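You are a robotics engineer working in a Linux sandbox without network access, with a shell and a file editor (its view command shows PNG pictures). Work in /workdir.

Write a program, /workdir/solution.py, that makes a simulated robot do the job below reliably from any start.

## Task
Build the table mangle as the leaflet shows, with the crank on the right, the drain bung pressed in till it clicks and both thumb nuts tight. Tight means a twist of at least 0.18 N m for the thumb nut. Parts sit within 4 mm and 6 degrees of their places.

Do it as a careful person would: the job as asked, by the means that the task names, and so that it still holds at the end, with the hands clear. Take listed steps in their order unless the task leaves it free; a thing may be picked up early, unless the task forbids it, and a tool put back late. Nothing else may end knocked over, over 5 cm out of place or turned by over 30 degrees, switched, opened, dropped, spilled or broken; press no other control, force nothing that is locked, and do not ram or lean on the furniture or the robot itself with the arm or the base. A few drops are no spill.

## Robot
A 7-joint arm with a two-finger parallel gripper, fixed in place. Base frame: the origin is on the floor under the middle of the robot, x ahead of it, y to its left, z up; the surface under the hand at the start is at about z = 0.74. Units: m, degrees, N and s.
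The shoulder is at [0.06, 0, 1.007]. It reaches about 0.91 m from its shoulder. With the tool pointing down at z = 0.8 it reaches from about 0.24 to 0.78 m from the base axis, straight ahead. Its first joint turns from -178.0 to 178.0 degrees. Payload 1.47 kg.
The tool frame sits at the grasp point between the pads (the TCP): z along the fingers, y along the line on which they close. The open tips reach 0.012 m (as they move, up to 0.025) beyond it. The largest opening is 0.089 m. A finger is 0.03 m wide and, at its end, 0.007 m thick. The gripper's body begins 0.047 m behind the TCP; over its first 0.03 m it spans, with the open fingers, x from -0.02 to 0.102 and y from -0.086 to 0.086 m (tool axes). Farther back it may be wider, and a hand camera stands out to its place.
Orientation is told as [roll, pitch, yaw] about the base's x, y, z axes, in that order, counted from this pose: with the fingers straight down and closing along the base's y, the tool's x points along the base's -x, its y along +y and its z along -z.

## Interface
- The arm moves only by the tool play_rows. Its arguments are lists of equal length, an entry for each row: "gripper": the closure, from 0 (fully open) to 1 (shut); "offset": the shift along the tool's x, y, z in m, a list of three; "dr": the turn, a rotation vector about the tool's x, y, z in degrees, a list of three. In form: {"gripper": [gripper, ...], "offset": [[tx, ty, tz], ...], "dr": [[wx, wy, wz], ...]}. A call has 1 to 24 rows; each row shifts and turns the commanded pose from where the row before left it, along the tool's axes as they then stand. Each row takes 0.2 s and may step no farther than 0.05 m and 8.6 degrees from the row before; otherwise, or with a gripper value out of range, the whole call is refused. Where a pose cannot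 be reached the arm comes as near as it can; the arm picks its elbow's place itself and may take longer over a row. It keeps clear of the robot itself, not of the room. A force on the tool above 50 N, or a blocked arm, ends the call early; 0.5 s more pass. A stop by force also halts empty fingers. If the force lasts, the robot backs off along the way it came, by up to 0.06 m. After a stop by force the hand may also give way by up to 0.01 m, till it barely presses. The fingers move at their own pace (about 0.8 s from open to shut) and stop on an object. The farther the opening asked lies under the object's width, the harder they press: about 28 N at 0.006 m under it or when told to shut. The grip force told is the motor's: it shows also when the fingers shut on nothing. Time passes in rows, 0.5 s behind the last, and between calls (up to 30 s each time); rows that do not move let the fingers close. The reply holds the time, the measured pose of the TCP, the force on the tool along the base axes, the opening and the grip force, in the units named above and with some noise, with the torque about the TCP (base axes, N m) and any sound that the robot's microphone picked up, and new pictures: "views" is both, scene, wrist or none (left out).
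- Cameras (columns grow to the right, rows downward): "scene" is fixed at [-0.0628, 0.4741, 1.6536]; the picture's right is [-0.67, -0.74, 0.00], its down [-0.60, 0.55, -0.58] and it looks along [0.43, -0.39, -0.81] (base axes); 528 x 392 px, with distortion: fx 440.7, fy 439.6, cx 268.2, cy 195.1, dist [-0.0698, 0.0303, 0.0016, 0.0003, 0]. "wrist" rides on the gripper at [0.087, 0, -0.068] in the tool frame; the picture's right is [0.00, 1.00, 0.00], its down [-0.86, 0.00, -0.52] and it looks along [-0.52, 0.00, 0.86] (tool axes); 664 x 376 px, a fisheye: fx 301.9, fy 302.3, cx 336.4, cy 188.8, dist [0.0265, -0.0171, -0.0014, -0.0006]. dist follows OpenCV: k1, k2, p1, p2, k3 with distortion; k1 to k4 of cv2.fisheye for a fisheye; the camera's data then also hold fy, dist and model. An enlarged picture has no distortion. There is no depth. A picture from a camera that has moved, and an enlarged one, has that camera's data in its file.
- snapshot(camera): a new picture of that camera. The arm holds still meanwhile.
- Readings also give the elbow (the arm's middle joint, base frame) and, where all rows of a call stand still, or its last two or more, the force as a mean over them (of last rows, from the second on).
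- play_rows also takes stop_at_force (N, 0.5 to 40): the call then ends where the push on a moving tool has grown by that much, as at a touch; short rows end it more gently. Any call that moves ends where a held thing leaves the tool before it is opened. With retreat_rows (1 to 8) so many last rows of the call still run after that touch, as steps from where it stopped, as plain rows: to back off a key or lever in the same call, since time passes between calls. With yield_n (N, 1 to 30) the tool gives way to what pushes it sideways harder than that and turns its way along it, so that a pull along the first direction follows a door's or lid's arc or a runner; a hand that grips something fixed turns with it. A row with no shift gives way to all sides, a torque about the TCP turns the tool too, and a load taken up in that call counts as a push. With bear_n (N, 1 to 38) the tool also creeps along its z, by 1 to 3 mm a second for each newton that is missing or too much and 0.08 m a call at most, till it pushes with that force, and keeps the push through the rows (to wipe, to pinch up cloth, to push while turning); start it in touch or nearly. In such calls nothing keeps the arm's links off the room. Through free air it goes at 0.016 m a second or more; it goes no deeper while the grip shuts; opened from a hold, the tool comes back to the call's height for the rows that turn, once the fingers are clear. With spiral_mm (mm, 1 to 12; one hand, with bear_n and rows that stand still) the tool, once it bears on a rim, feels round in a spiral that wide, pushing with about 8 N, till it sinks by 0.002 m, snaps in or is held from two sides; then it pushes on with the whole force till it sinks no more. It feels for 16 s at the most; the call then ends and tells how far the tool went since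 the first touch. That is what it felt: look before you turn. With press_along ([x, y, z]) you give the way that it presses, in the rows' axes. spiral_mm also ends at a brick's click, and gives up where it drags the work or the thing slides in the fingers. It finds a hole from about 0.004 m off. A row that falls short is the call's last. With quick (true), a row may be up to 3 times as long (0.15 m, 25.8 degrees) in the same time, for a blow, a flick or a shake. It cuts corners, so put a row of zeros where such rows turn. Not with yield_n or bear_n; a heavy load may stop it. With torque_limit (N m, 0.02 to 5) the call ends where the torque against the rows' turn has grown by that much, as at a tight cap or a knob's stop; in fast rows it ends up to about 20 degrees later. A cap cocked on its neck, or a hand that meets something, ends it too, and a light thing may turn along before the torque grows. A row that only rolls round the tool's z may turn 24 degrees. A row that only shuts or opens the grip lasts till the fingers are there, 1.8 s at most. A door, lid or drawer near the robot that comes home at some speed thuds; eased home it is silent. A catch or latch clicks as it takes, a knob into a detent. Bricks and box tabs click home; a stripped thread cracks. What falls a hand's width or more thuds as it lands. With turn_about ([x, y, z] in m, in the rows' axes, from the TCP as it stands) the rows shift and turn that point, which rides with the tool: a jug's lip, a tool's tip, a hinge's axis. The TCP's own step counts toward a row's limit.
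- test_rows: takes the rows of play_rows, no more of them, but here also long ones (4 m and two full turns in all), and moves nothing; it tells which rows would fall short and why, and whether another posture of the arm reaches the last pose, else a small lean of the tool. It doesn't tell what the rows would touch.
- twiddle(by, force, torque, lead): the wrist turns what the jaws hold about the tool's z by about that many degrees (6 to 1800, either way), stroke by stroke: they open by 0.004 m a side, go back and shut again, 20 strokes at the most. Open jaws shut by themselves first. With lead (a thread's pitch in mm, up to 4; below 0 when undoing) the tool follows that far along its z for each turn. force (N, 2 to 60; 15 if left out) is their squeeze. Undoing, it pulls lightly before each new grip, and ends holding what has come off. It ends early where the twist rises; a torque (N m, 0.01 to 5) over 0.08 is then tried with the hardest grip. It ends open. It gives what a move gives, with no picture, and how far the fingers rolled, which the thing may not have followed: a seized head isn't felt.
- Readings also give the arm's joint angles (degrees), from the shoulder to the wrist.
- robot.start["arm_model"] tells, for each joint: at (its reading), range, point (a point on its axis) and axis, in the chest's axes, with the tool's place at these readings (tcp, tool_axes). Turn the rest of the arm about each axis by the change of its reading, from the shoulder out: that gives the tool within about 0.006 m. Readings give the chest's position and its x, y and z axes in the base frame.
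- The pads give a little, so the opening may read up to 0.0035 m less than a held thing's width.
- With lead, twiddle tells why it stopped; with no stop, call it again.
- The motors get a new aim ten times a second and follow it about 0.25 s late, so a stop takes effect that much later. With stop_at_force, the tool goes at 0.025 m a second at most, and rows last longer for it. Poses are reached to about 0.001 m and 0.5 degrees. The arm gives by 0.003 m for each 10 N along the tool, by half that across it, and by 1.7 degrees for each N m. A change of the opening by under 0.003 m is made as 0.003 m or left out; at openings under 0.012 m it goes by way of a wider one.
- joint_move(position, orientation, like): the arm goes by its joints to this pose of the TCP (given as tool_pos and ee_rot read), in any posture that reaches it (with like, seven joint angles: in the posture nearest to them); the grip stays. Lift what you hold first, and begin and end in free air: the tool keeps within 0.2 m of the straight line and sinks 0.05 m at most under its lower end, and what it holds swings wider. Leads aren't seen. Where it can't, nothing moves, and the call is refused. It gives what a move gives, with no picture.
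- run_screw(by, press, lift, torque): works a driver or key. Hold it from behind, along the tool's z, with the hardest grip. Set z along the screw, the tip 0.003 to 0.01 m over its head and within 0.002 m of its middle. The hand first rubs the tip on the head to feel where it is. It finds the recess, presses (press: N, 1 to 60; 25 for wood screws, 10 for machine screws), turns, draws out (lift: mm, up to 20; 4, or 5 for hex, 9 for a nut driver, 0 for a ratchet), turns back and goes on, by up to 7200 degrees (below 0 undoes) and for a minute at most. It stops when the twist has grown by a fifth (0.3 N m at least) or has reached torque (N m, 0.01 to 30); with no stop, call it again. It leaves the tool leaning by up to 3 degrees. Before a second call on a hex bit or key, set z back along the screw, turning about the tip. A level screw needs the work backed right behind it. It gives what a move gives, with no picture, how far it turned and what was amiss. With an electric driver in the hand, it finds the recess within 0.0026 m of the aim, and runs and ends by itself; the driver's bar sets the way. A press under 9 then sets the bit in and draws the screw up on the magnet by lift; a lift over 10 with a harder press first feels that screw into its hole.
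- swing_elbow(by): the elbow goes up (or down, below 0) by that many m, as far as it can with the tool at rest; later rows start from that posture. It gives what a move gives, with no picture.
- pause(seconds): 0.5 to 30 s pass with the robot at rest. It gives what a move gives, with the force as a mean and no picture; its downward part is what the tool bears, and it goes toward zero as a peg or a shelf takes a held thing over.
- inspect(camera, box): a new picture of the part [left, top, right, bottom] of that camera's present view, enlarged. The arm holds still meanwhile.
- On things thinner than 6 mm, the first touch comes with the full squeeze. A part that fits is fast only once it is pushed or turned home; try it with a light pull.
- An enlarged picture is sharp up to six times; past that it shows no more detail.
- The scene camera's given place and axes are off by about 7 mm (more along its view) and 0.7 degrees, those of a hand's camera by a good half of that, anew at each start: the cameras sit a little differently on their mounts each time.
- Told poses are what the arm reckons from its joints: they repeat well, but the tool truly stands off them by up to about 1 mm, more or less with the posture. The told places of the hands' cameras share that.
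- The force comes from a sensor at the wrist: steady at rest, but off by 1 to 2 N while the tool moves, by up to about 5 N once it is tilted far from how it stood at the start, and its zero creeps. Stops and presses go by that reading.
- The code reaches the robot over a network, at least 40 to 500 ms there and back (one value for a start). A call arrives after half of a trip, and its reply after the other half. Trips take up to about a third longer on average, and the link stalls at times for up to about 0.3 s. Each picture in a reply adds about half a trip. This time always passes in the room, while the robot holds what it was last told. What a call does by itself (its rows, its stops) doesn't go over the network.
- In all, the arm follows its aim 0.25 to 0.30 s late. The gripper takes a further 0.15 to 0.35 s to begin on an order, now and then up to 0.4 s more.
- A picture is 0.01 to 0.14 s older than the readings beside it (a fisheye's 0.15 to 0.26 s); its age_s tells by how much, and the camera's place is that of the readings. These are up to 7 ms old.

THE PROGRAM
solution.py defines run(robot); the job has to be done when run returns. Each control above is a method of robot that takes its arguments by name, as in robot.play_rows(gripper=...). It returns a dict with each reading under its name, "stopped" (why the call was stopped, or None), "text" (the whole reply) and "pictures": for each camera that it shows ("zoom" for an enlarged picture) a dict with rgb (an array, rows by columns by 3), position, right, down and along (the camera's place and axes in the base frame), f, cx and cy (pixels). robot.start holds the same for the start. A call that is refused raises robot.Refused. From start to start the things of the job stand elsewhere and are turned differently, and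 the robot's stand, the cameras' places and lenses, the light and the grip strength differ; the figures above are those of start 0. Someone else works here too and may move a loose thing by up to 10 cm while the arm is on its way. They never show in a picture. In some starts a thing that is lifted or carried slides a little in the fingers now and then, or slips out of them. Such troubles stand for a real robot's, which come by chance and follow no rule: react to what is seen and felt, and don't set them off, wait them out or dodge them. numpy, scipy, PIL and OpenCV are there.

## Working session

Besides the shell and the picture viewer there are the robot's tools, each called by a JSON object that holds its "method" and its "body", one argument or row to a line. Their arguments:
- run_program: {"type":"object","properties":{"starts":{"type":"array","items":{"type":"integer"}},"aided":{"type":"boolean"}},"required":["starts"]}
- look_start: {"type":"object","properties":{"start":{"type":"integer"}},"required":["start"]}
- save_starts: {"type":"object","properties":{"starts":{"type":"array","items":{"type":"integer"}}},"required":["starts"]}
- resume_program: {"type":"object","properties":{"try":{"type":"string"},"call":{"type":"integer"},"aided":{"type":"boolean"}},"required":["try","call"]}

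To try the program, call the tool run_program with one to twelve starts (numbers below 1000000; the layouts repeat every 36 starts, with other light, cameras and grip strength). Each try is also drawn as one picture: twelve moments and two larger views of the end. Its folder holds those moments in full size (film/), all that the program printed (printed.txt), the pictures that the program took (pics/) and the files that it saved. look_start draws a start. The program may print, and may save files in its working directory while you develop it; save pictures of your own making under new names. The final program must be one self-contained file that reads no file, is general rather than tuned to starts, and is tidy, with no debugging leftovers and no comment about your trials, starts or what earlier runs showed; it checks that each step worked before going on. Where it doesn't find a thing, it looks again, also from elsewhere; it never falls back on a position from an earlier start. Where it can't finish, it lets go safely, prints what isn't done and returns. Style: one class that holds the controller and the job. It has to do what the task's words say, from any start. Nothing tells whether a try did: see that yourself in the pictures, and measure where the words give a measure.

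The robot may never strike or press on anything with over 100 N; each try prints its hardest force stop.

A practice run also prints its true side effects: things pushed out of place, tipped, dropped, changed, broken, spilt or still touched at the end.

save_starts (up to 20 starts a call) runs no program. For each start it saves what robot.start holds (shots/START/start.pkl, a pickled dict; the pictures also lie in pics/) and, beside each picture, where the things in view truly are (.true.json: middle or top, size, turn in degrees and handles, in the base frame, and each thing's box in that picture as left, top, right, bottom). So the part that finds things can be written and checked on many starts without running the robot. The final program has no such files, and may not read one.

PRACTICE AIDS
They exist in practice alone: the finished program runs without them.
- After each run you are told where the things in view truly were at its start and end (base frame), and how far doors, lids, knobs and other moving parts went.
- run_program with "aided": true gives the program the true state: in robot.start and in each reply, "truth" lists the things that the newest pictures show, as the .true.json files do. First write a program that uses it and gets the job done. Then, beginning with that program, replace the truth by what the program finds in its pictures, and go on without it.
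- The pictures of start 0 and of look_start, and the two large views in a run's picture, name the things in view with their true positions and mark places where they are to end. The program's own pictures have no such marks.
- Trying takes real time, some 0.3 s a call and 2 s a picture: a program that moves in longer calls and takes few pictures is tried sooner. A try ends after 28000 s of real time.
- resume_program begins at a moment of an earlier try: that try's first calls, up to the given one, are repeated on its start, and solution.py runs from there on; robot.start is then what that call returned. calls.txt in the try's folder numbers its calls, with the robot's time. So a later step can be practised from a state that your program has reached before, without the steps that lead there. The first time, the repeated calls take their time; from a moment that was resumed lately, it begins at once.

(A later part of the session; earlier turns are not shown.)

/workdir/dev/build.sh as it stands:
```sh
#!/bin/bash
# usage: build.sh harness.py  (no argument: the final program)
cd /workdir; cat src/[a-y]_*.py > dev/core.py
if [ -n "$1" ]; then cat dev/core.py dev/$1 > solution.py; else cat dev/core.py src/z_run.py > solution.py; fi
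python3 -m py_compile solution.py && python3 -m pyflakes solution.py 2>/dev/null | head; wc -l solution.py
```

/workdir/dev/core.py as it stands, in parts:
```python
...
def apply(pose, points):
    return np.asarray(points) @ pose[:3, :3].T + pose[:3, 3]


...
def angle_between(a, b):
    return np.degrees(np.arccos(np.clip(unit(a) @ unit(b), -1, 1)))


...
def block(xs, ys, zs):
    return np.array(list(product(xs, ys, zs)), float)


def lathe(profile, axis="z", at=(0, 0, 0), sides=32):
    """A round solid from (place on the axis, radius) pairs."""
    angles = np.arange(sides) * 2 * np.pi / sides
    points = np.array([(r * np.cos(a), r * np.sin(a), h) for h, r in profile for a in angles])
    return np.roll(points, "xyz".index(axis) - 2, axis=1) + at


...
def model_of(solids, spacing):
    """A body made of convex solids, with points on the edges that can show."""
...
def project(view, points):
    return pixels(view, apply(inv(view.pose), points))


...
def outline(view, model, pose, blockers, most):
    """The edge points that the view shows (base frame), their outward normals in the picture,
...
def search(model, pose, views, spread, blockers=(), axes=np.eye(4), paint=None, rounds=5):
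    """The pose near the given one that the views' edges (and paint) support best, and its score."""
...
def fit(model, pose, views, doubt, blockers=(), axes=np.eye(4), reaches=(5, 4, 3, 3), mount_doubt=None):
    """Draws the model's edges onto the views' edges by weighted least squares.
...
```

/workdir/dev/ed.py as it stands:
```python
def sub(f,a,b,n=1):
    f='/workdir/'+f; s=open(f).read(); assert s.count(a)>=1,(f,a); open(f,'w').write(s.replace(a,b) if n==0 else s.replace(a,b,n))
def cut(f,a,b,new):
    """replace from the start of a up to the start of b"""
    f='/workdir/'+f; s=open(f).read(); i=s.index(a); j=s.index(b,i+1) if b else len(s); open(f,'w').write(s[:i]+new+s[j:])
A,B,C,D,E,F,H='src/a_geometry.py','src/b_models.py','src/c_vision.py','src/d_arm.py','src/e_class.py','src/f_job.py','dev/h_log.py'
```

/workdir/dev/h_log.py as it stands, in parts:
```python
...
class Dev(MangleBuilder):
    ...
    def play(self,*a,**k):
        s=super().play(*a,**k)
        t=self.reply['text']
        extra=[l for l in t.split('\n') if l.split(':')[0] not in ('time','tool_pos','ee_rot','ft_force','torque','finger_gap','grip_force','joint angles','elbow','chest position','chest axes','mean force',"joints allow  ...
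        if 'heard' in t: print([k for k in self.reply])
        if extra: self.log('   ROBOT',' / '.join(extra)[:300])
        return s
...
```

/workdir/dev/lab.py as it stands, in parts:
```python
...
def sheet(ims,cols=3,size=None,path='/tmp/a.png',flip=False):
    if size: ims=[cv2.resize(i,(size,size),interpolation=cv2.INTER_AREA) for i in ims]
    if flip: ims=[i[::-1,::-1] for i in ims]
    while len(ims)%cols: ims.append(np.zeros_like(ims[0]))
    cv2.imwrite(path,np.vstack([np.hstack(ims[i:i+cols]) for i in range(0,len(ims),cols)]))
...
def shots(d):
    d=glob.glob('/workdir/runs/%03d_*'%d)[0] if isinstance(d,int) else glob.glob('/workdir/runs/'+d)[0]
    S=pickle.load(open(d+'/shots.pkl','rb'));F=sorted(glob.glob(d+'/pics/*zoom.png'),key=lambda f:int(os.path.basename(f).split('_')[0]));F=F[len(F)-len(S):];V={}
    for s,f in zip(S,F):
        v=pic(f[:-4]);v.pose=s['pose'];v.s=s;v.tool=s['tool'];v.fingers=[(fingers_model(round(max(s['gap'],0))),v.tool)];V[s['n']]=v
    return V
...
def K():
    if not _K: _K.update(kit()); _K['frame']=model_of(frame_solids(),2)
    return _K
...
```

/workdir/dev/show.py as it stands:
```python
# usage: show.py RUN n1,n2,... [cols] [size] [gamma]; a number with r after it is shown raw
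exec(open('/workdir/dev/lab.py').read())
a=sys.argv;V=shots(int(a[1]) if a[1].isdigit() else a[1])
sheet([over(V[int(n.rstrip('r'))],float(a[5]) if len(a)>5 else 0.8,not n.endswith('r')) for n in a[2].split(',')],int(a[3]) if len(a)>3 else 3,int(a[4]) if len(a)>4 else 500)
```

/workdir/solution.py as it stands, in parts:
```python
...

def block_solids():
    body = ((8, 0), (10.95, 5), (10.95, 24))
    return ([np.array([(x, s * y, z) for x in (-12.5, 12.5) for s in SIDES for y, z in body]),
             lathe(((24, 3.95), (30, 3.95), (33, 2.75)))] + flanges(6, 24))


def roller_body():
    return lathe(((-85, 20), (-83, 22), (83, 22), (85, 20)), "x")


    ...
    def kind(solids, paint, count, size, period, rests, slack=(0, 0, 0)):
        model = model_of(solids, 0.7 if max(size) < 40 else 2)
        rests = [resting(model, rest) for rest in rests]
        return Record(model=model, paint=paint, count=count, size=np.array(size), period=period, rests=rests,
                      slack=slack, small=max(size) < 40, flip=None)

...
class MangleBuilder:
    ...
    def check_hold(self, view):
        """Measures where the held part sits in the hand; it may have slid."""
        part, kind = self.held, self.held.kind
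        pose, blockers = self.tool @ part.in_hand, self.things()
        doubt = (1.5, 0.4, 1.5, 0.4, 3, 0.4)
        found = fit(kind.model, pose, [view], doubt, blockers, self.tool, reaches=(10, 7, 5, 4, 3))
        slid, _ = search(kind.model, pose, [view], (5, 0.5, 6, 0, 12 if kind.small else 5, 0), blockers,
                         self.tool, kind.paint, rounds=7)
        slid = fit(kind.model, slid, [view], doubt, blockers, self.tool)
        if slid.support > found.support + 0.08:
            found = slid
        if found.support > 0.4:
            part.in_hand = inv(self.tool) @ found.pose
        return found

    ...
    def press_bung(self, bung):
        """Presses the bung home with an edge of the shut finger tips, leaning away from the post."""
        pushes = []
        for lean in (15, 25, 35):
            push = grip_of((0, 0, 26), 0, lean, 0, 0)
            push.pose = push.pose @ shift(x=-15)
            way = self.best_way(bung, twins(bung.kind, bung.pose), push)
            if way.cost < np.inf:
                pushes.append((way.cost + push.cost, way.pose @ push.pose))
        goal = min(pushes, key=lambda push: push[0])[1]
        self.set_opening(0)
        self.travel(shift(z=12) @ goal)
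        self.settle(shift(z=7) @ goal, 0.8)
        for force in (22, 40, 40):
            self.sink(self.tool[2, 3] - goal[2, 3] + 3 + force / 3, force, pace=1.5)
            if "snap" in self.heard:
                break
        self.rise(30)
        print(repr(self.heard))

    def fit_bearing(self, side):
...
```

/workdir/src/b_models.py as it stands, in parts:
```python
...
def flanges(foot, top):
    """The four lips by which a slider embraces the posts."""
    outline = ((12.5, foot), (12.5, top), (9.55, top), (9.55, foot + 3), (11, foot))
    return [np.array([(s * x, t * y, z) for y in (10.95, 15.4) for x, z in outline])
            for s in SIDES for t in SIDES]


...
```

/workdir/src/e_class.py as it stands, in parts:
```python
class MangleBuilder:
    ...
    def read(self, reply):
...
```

View /tmp/a.png

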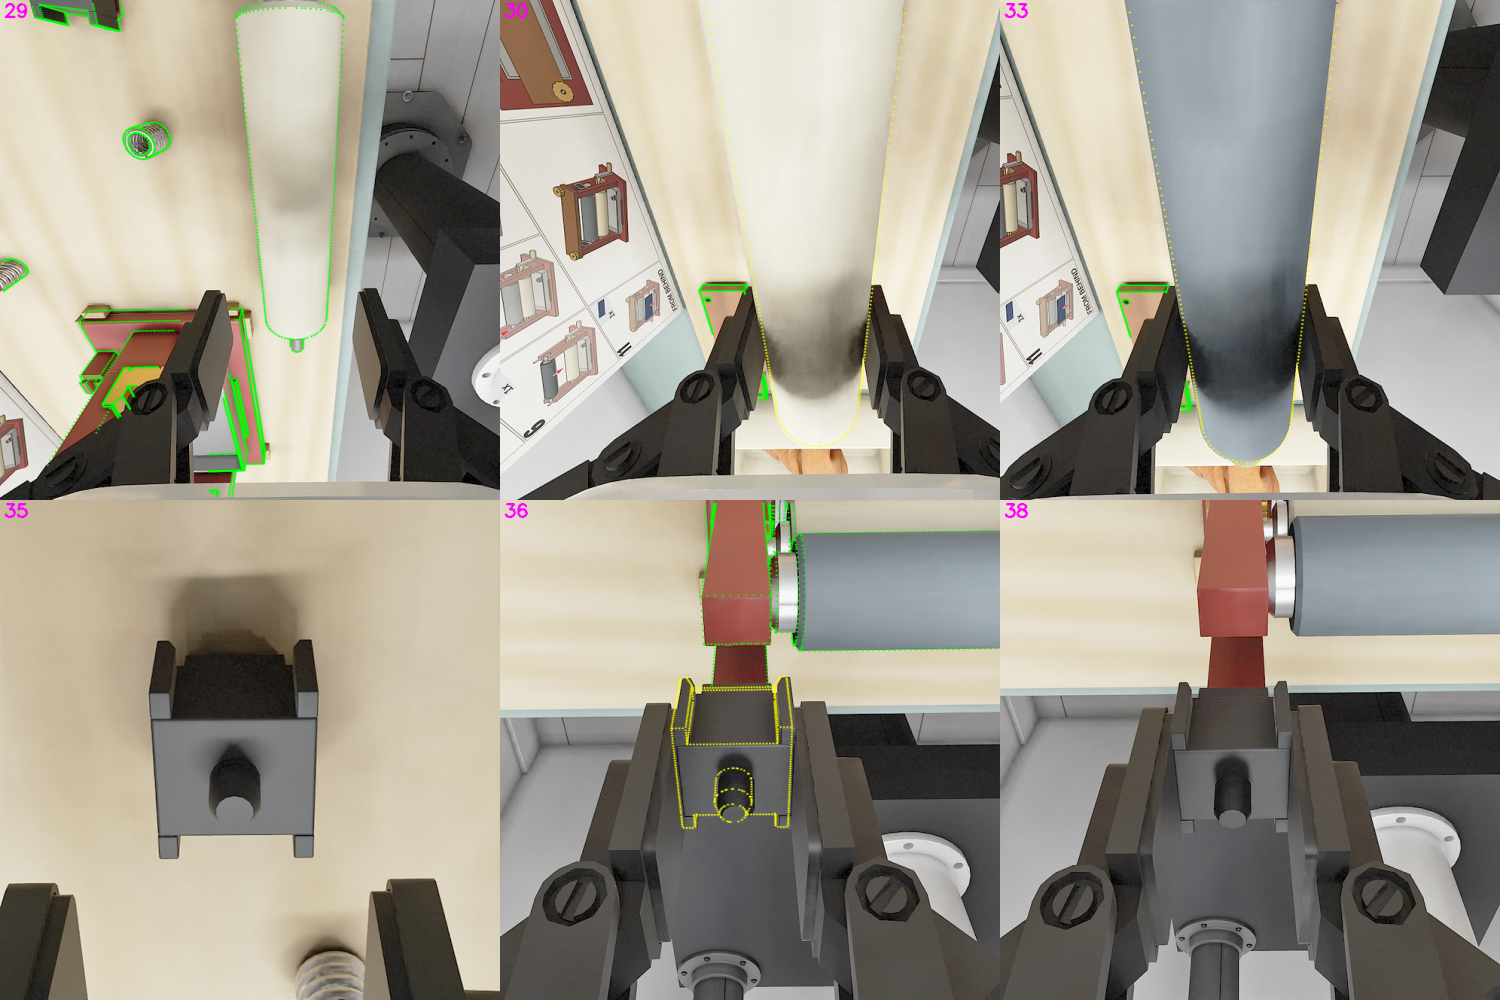

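```bash
cd /workdir && cat > /tmp/d.py <<'E'
exec(open('/workdir/dev/lab.py').read())
V=shots(16);k=K();ims=[]
for n in (35,36):
    v=V[n];s=v.s
    pose=s['tool']@s['held'][1] if s['held'] else min((p for nme,p,_ in s['parts'] if nme=='block'),key=lambda p:norm(p[:3,3]-s['tool'][:3,3]))
    f=fit(k['block'].model,pose,[v],(2,2,.4,0,0,3)) if n==35 else fit(k['block'].model,pose,[v],(1.5,.4,1.5,0,0,0),axes=s['tool'])
    print(f.support)
    u=project(v,apply(f.pose,k['block'].model.middle));r=175 if n==35 else 140;z=700/(2*r)
    raw=cv2.resize(cv2.getRectSubPix((255*np.clip(v.rgb[...,::-1]/130,0,1)**0.7).astype(np.uint8),(2*r,2*r),tuple(map(float,u))),(700,700),interpolation=cv2.INTER_CUBIC)
    im=raw.copy()
    for q in project(v,outline(v,k['block'].model,f.pose,[],3000)[0]): cv2.circle(im,tuple(int(a) for a in ((q-u)*z+349.5)*16),16,(0,255,0),-1,cv2.LINE_AA,4)
    ims+=[raw,im]
sheet(ims,2)
E
python3 /tmp/d.py
```

```text
0.6487603305785123
0.6940133037694013
```

View /tmp/a.png

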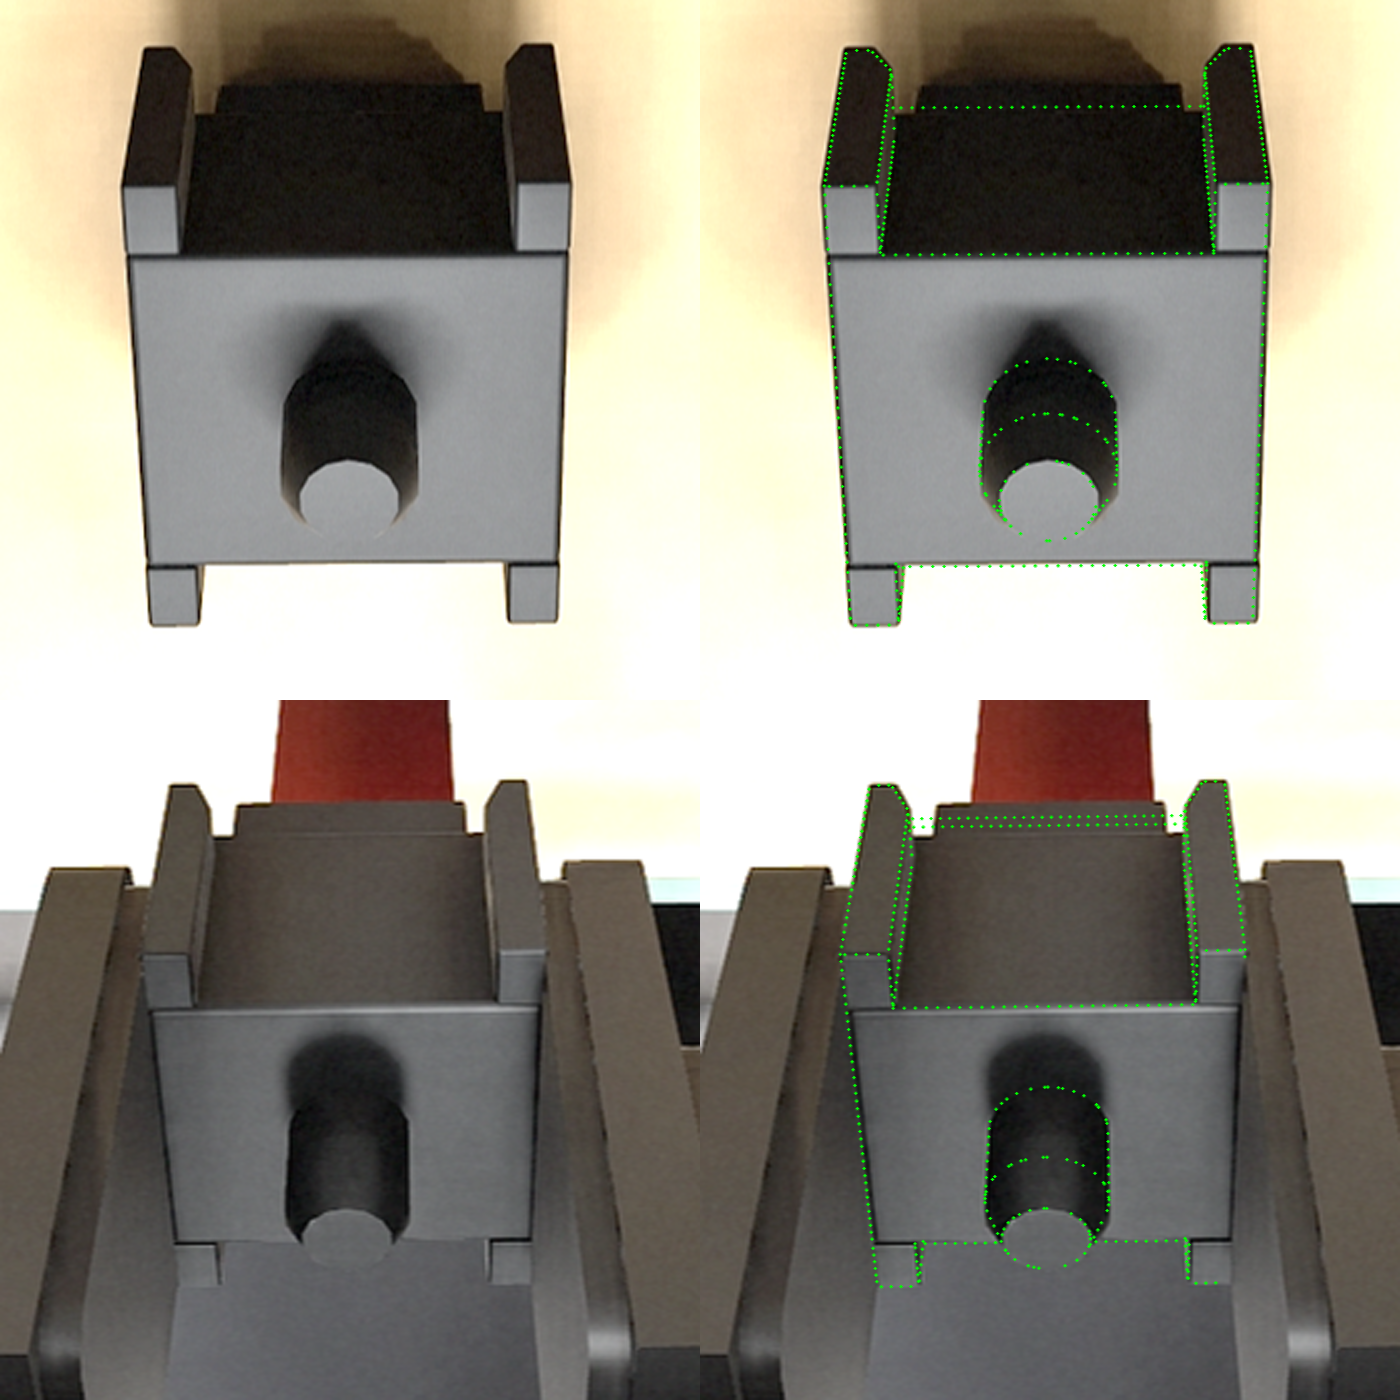

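```bash
cd /workdir && cat > /tmp/d.py <<'E'
exec(open('/workdir/dev/lab.py').read())
V=shots(16)
def mk(fy=9,fx=9,by=10.8,z0=6,pz=31.5,bx=12.4):
    return model_of([block((-bx,bx),(-by,by),(z0,24)),block((-fx,fx),(-fy,fy),(0,z0)),lathe(((24,3.95),(pz,3.95),(33,2.75)))]+flanges(z0,24),0.7)
def test(**k):
    m=mk(**k);out=[]
    for n in (35,36,38):
        v=V[n];s=v.s
        pose=s['tool']@s['held'][1] if s['held'] else min((p for nme,p,_ in s['parts'] if nme=='block'),key=lambda p:norm(p[:3,3]-s['tool'][:3,3]))
        f=fit(m,pose,[v],(2,2,.4,0,0,3)) if n==35 else fit(m,pose,[v],(1.5,.4,1.5,.4,3,.4),axes=s['tool'],reaches=(10,7,5,4,3,3))
        out.append('%.2f'%f.support+(' tilt %.1f'%angle_between(f.pose[:3,2],-s['tool'][:3,2])))
    print(k,out)
for fy in (8,9,9.5,10,10.5,10.8): test(fy=fy)
for k,vs in dict(fx=(8.5,9.3),by=(10.6,11),z0=(5.5,6.5,7),pz=(30,31,32)).items():
    for x in vs: test(fy=10.5,**{k:x})
E
python3 /tmp/d.py
```

```text
{'fy': 8} ['0.68 tilt 0.1', '0.77 tilt 0.5', '0.79 tilt 0.8']
{'fy': 9} ['0.64 tilt 0.1', '0.80 tilt 0.6', '0.83 tilt 0.8']
{'fy': 9.5} ['0.64 tilt 0.1', '0.78 tilt 0.2', '0.81 tilt 0.2']
{'fy': 10} ['0.64 tilt 0.1', '0.75 tilt 0.1', '0.77 tilt 0.9']
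{'fy': 10.5} ['0.65 tilt 0.1', '0.74 tilt 0.5', '0.76 tilt 0.8']
{'fy': 10.8} ['0.70 tilt 0.1', '0.77 tilt 0.4', '0.78 tilt 0.8']
{'fy': 10.5, 'fx': 8.5} ['0.68 tilt 0.1', '0.78 tilt 0.5', '0.81 tilt 0.8']
{'fy': 10.5, 'fx': 9.3} ['0.65 tilt 0.1', '0.74 tilt 0.5', '0.79 tilt 0.9']
{'fy': 10.5, 'by': 10.6} ['0.63 tilt 0.1', '0.74 tilt 0.0', '0.74 tilt 0.3']
{'fy': 10.5, 'by': 11} ['0.65 tilt 0.1', '0.73 tilt 0.6', '0.76 tilt 1.1']
{'fy': 10.5, 'z0': 5.5} ['0.70 tilt 0.1', '0.76 tilt 0.3', '0.79 tilt 0.4']
{'fy': 10.5, 'z0': 6.5} ['0.65 tilt 0.1', '0.72 tilt 0.7', '0.75 tilt 0.8']
{'fy': 10.5, 'z0': 7} ['0.66 tilt 0.1', '0.68 tilt 0.5', '0.71 tilt 1.1']
{'fy': 10.5, 'pz': 30} ['0.65 tilt 0.1', '0.77 tilt 0.5', '0.76 tilt 0.8']
{'fy': 10.5, 'pz': 31} ['0.66 tilt 0.1', '0.78 tilt 0.6', '0.78 tilt 0.8']
{'fy': 10.5, 'pz': 32} ['0.64 tilt 0.1', '0.74 tilt 0.5', '0.77 tilt 0.8']
```

```bash
cd /workdir && python3 - <<'X'
exec(open('/workdir/dev/ed.py').read())
cut(B,'def block_solids','def roller_body','''def block_solids():
    return [block((-12.4, 12.4), (-10.95, 10.95), (5.8, 24)), block((-8.8, 8.8), (-9, 9), (0, 5.8)),
            lathe(((24, 3.95), (31, 3.95), (33, 2.75)))] + flanges(5.8, 24)


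''')
sub(E,"""        doubt = (1.5, 0.4, 1.5, 0.4, 3, 0.4)
        found = fit(kind.model, pose, [view], doubt, blockers, self.tool, reaches=(10, 7, 5, 4, 3))
""","""        found = fit(kind.model, pose, [view], (1.5, 0.5, 1.5, 0.1, 0.2, 0.2), blockers, self.tool, (10, 7, 5, 4, 3))
""")
sub(E,"slid = fit(kind.model, slid, [view], doubt, blockers, self.tool)","slid = fit(kind.model, slid, [view], (1.5, 0.5, 1.5, 0.3, 3, 0.3), blockers, self.tool)")
sub(H,"\n        if 'heard' in t: print([k for k in self.reply])","")
sub(F,"        print(repr(self.heard))\n","")
X
cat > dev/resume.sh <<'E'
#!/bin/bash
# usage: resume.sh RUN STEP [LAST]; builds solution.py to go on from that step, prints the call
cd /workdir; dev/build.sh h_log.py; d=$(basename $(ls -d runs/$1*|head -1))
echo "RESUME=('$d',$2); LAST=${3:-99}" >> solution.py; grep "== $2 " runs/$d/printed.txt; echo $d
E
chmod +x dev/resume.sh; dev/resume.sh 016 6
```

```text
1353 solution.py
  366 == 6 the left pressure block call 192 real 527
016_start0
```

{"method": "resume_program", "body": {
  "try": "016_start0",
  "call": 192
}}

```text
start 0: the program ran to its end; ended at 562 s after 101 calls; force stops 0; side effects: wr spring0 is still touched; picture: runs/017_start0/film.png
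truly, at the start (base frame, m): drip pan middle [0.33, 0.32, 0.759], turned -90.0 degrees; crank roller middle [0.319, -0.222, 0.771], turned 0.0 degrees; plain roller middle [0.45, 0.3, 0.776], turned -7.0 degrees; bronze bearing middle [0.425, -0.15, 0.762], turned -90.0 degrees; pressure block middle [0.522, -0.268, 0.765], turned 176.0 degrees; pressure spring middle [0.516, -0.139, 0.76], turned 144.0 degrees; bronze bearing middle [0.435, -0.227, 0.762], turned 41.0 degrees; pressure block middle [0.397, -0.294, 0.765], turned 174.0 degrees; pressure spring middle [0.385, -0.229, 0.76], turned 107.0 degrees; top bar middle [0.53, 0.305, 0.763], turned -90.0 degrees; splash guard middle [0.565, -0.24, 0.779], turned -90.0 degrees; thumb nut middle [0.514, -0.201, 0.757], turned 12.0 degrees; thumb nut middle [0.495, -0.33, 0.757], turned -90.0 degrees; drain bung middle [0.3, 0.092, 0.757], turned 50.0 degrees; mangle leaflet middle [0.675, 0.03, 0.883], turned -90.0 degrees; mangle frame middle [0.414, 0.03, 0.846], turned -90.0 degrees
truly, at the end (base frame, m): drip pan middle [0.411, 0.031, 0.773], turned -90.0 degrees; crank roller middle [0.423, 0.003, 0.81], turned 0.0 degrees; plain roller middle [0.41, 0.03, 0.862], turned -180.0 degrees; pressure block middle [0.41, -0.075, 0.889], turned -90.0 degrees; pressure spring middle [0.408, 0.135, 0.947], turned -142.0 degrees; bronze bearing middle [0.41, 0.135, 0.812], turned 90.0 degrees; pressure block middle [0.41, 0.135, 0.889], turned -90.0 degrees; pressure spring middle [0.385, -0.229, 0.76], turned 107.0 degrees; top bar middle [0.53, 0.305, 0.763], turned -90.0 degrees; splash guard middle [0.565, -0.24, 0.779], turned -90.0 degrees; thumb nut middle [0.514, -0.201, 0.757], turned 12.0 degrees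; thumb nut middle [0.495, -0.33, 0.757], turned -90.0 degrees; drain bung middle [0.383, -0.024, 0.776], turned 41.0 degrees; mangle frame middle [0.414, 0.03, 0.846], turned -90.0 degrees; mangle board middle [0.43, 0.03, 0.751], turned -90.0 degrees; mangle leaflet middle [0.675, 0.03, 0.883], turned -90.0 degrees
l 55
  408   plan cost 8.5 lift 0.0 take [298.5 112.0 -0.4 | -0.0 -0.0 -94.2] grip [-0.0 0.0 38.8 | 127.3 127.3 0.0] 1.1s
  422    settle [ 0.3  0.5 -0.2] 10
  424    sink 23.2 left 0.0 F [-0.2  0.4 -0.1] 
  427   picked pic 5 moved [0.4 -0.2 0.3 | 0.0 0.0 -0.0] gap 25.2 F [ 0.3  0.5 -0.4] J [-14, 24, -18, 112, 10, 45, 57]
  432    hold pic 6 0.85 466 [ 1.3  0.5 -0.9] [ 0.   0.1 -0. ]
  432    frame 0.88 219 [0.2 -0.0 -0.0 | 0.0 0.0 -0.0]
  445    sink 51.8 left 3.0 F [0.3 0.6 0.7] [104.7 0.6 124.5 | -0.1 0.1 -0.1]
  449 == 8 the left spring call 238 real 112
  452   plan cost 4.8 lift 0.0 take [169.0 105.9 -0.5 | 0.0 0.0 13.5] grip [0.0 0.0 41.5 | 180.0 0.0 0.0] 32.8s
  488    sink 9.2 left 0.0 F [0.5 0.1 0.2] 
  492   picked pic 8 moved [1.4 -0.5 -0.2 | 0.0 0.0 -1.1] gap 15.6 F [-0.1  0.5  0.2] J [-3, 14, -14, 126, 6, 40, 56]
  496    hold pic 9 0.63 223 [-1.7  0.3 -0.6] [  0.2 -11.7   0. ]
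  496    frame 0.95 142 [-0.3 -0.0 -0.1 | 0.0 0.0 0.0]
  508    sink 28.6 left 11.8 F [0.4 1.  0.4] [-105.4 1.3 157.3 | 0.4 0.3 89.7]
  510    hold pic 10 0.77 212 [-1.4  0.3  1. ] [0.  0.1 0. ]
  510    frame 0.91 203 [0.1 0.0 -0.3 | 0.0 0.0 0.0]
  521    sink 28.6 left 10.5 F [0.6 1.2 0.3] [-104.7 1.1 156.0 | 0.0 -0.3 90.2]
  523    hold pic 11 0.69 216 [ 0.1 -0.1 -0.2] [ 0.2 -4.9  0. ]
  523    frame 0.91 202 [-0.2 0.1 -0.1 | 0.0 0.0 0.0]
  532    settle [-0.6  0.2  0.1] 10
  535    sink 28.4 left 10.5 F [ 1.2  1.2 -0.2] [-104.0 1.0 155.9 | -0.0 0.4 89.9]
  536    hold pic 12 0.64 206 [ 0.7  0.3 -0.6] [-0. -0. -0.]
  536    frame 0.88 282 [0.1 -0.2 -0.0 | 0.0 0.0 0.0]
  542    sink 29.2 left 11.3 F [2.2 1.1 0.8] [-106.0 1.8 156.8 | 0.1 -0.2 89.9]
  543    hold pic 13 0.64 206 [-1.5 -0.   1.5] [ 0. -0.  0.]
  543    frame 0.90 285 [0.1 -0.0 0.0 | 0.0 0.0 0.0]
  550    sink 28.6 left 8.7 F [0.4 1.3 0.3] [-105.1 1.9 154.2 | 0.2 -0.4 89.9]
  552    hold pic 14 0.58 206 [ 0.2  0.  -0.4] [0.  0.1 0. ]
  552    frame 0.93 267 [-0.0 -0.1 0.0 | 0.0 0.0 -0.0]
  561    sink 28.3 left 12.6 F [0.3 0.9 0.7] [-104.9 -1.0 158.1 | 0.2 0.1 89.8]
  562 TROUBLE the spring does not go in
Traceback (most recent call last):
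  File "solution.py", line 1346, in run
    try: step(*args); break
         ~~~~^^^^^^^
  File "solution.py", line 1242, in fit_spring
    self.insert(plan, entry=POST_TOP - 148)
    ~~~~~~~~~~~^^^^^^^^^^^^^^^^^^^^^^^^^^^^
  File "solution.py", line 1168, in insert
    raise RuntimeError(f"the {part.kind.name} does not go in")
RuntimeError: the spring does not go in
```

```bash
cd /workdir && head -14 runs/017_start0/printed.txt | cut -c1-200; python3 dev/show.py 17 8r,8,9r,9,10,13 3 520 0.7
```

```text
  366 == 6 the left pressure block call 192 real 0
  371   plan cost 3.1 lift 0.0 take [324.5 -13.5 -0.3 | -0.0 -0.0 -96.2] grip [-0.0 0.0 38.8 | 127.3 127.3 0.0] 0.8s
  381    sink 22.8 left 0.0 F [0.1 0.3 0.3] 
  385   picked pic 2 moved [0.3 -0.1 0.1 | 0.0 0.0 0.1] gap 25.7 F [ 0.4  0.3 -0.2] J [-30, 10, -11, 132, 3, 38, 52]
  390    hold pic 3 0.83 509 [ 0.9  0.4 -1.5] [ 0.   0.1 -0. ]
  390    frame 0.96 168 [0.0 -0.5 0.0 | 0.0 0.0 0.0]
  400    sink 52.1 left 3.4 F [0.5 0.3 0.8] [-104.8 0.5 125.0 | 0.1 -0.2 0.3]
  404 == 7 the right pressure block call 212 real 55
  408   plan cost 8.5 lift 0.0 take [298.5 112.0 -0.4 | -0.0 -0.0 -94.2] grip [-0.0 0.0 38.8 | 127.3 127.3 0.0] 1.1s
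  422    settle [ 0.3  0.5 -0.2] 10
  424    sink 23.2 left 0.0 F [-0.2  0.4 -0.1] 
  427   picked pic 5 moved [0.4 -0.2 0.3 | 0.0 0.0 -0.0] gap 25.2 F [ 0.3  0.5 -0.4] J [-14, 24, -18, 112, 10, 45, 57]
  432    hold pic 6 0.85 466 [ 1.3  0.5 -0.9] [ 0.   0.1 -0. ]
  432    frame 0.88 219 [0.2 -0.0 -0.0 | 0.0 0.0 -0.0]
```

View /tmp/a.png

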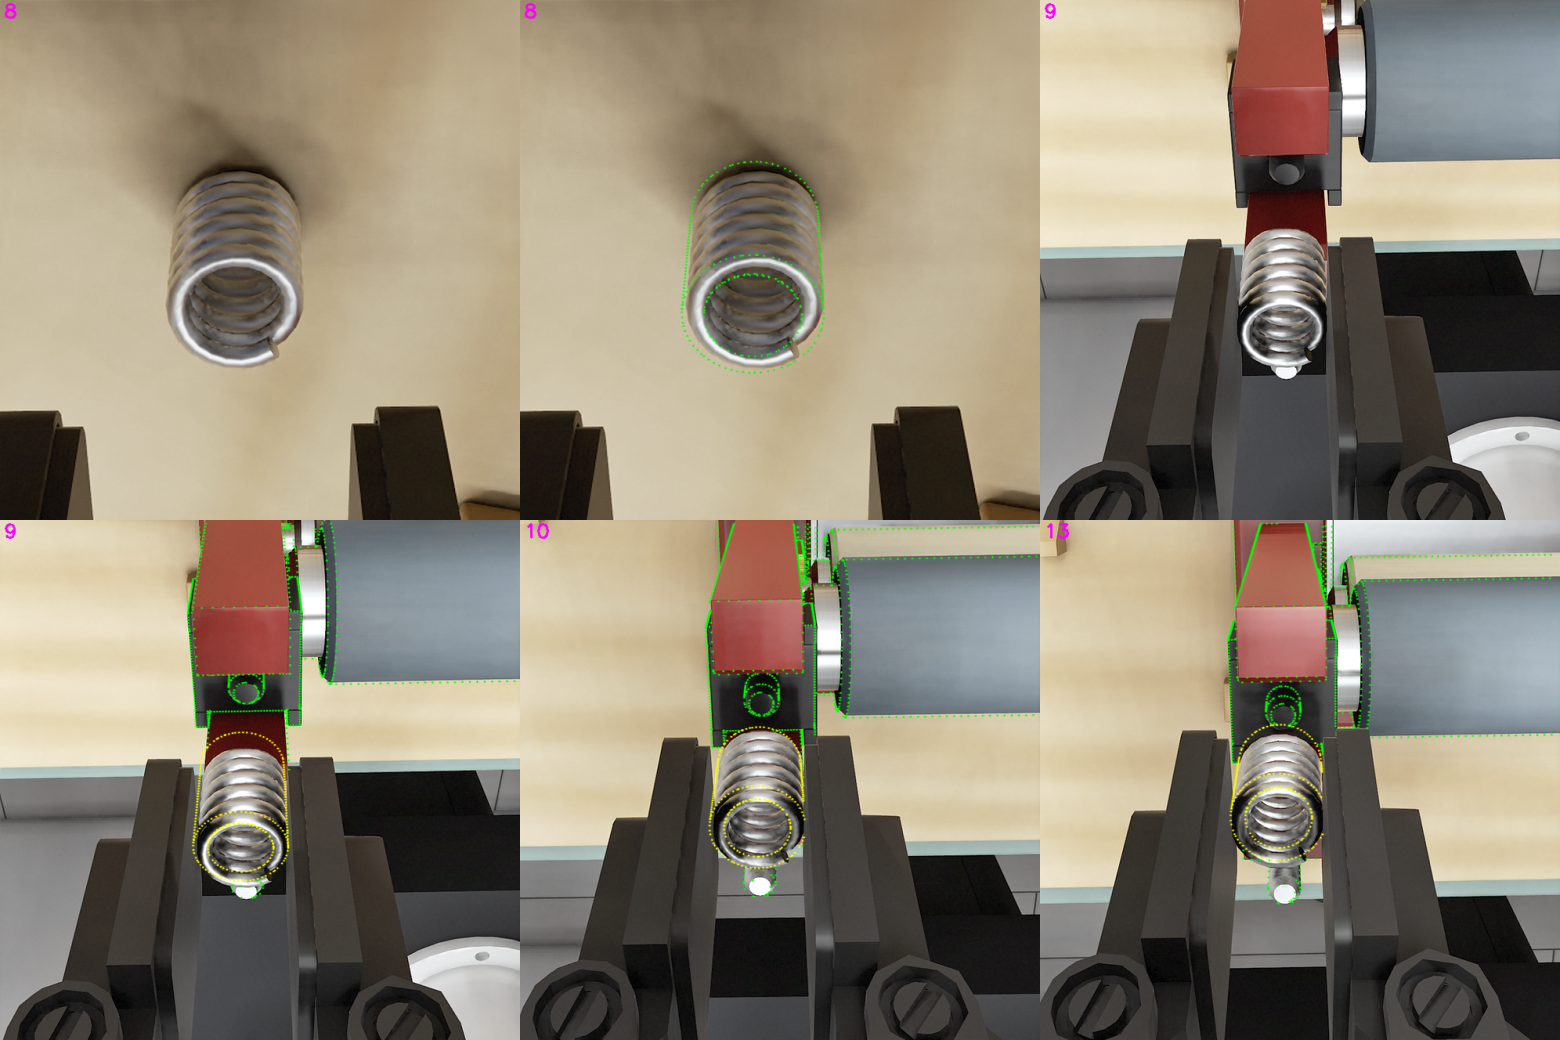

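```bash
cd /workdir && cat > /tmp/d.py <<'E'
exec(open('/workdir/dev/lab.py').read())
V=shots(17)
def mk(r=7.7,c=1.3,z0=0.3,z1=21.3,ri=5.1,zi=20,ring=0):
    arc=np.radians(np.arange(0,91,18))
    prof=[(z0+c-c*np.cos(a),r-c+c*np.sin(a)) for a in arc]+[(z1-c+c*np.cos(a),r-c+c*np.sin(a)) for a in arc]
    S=[lathe(prof)]
    if ri: S.append(lathe(((z1,ri),(z1+.1,ri))))
    return model_of(S,0.7)
v=V[8];s=v.s;rest=min((p for nme,p,_ in s['parts'] if nme=='spring'),key=lambda p:norm(p[:3,3]-s['tool'][:3,3]))
def test(**k):
    m=mk(**k);out=[]
    p,_=search(m,rest,[V[8]],(3,3,0,0,0,0),paint='wire');f=fit(m,p,[V[8]],(2,2,.4,0,0,0));out.append('%.2f %s'%(f.support,(f.pose[:3,3]-rest[:3,3]).round(1)))
    h=V[9].s['held'][1]
    for n in (9,10,11,12,13):
        v=V[n];T=v.s['tool']
        f=fit(m,T@h,[v],(1.5,.5,1.5,.1,.2,.2),axes=T,reaches=(10,7,5,4,3))
        out.append('%.2f %s'%(f.support,((inv(T)@f.pose)[:3,3]-h[:3,3]).round(1)))
    print(k,' '.join(out)); return m
test();test(ri=0);test(z1=20.8);test(z0=1);test(z0=1,z1=20.8);test(z0=1,z1=20.8,ri=0);test(r=7.5,z0=1,z1=20.8);test(c=2,z0=.5);test(c=2,z0=.5,ri=0)
E
python3 /tmp/d.py
```

```text
{} 0.46 [-0.1 -1.9 -0. ] 0.58 [-2.2  0.2  2.1] 0.48 [-0.9  0.4  0.6] 0.54 [-1.4  0.3  1.4] 0.46 [ 0.5  0.2 -0.7] 0.51 [ 1.7  0.4 -1.3]
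{'ri': 0} 0.66 [-0.3  0.1 -0.6] 0.63 [-2.8  0.1  2.1] 0.41 [-0.6  0.4  0.9] 0.44 [-0.3  0.2  0.3] 0.38 [ 0.5 -0.1 -0.3] 0.46 [ 2.2  0.4 -2.2]
{'z1': 20.8} 0.42 [ 0.1 -1.2 -0.4] 0.58 [-2.3  0.2  2.3] 0.45 [0.1 0.2 0.2] 0.51 [0.  0.2 0.2] 0.46 [ 1.   0.1 -0.6] 0.55 [ 2.3  0.4 -2.2]
{'z0': 1} 0.43 [-0.1 -1.9  0. ] 0.58 [-2.   0.2  1.9] 0.54 [-1.3  0.3  1. ] 0.55 [-2.   0.3  2.1] 0.57 [-2.1  0.4  2.1] 0.49 [ 2.7  0.3 -2.3]
{'z0': 1, 'z1': 20.8} 0.60 [-0.1 -0.7 -0.4] 0.59 [-2.4  0.2  2.3] 0.48 [0.2 0.2 0.3] 0.47 [0.3 0.3 0. ] 0.46 [ 1.1  0.1 -0.5] 0.52 [ 2.4  0.4 -2.4]
{'z0': 1, 'z1': 20.8, 'ri': 0} 0.76 [-0.3  0.3 -0.4] 0.61 [-3.1  0.1  2.4] 0.36 [-0.7  0.2  0.5] 0.47 [-1.8  0.2  1.8] 0.48 [-2.5  0.3  2.1] 0.47 [ 2.2  0.3 -1.6]
{'r': 7.5, 'z0': 1, 'z1': 20.8} 0.54 [ 0.1 -1.5  0.1] 0.58 [-0.5  0.2  0.6] 0.51 [-1.7  0.2  2.1] 0.54 [-0.8  0.4  1. ] 0.45 [0.6 0.1 0.1] 0.49 [ 2.   0.2 -1.8]
{'c': 2, 'z0': 0.5} 0.48 [-0.1 -1.8 -0.1] 0.59 [-1.9  0.2  1.9] 0.50 [-1.5  0.3  1.3] 0.59 [-1.8  0.4  1.9] 0.51 [-1.5  0.4  1.3] 0.52 [ 2.4  0.3 -1.8]
{'c': 2, 'z0': 0.5, 'ri': 0} 0.72 [-0.3  0.3 -0.3] 0.67 [-3.2  0.1  2. ] 0.39 [-1.9  0.1  1.8] 0.49 [-2.1  0.3  2.2] 0.38 [ 1.1 -0.1 -0.7] 0.46 [ 1.8  0.4 -1.3]
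```

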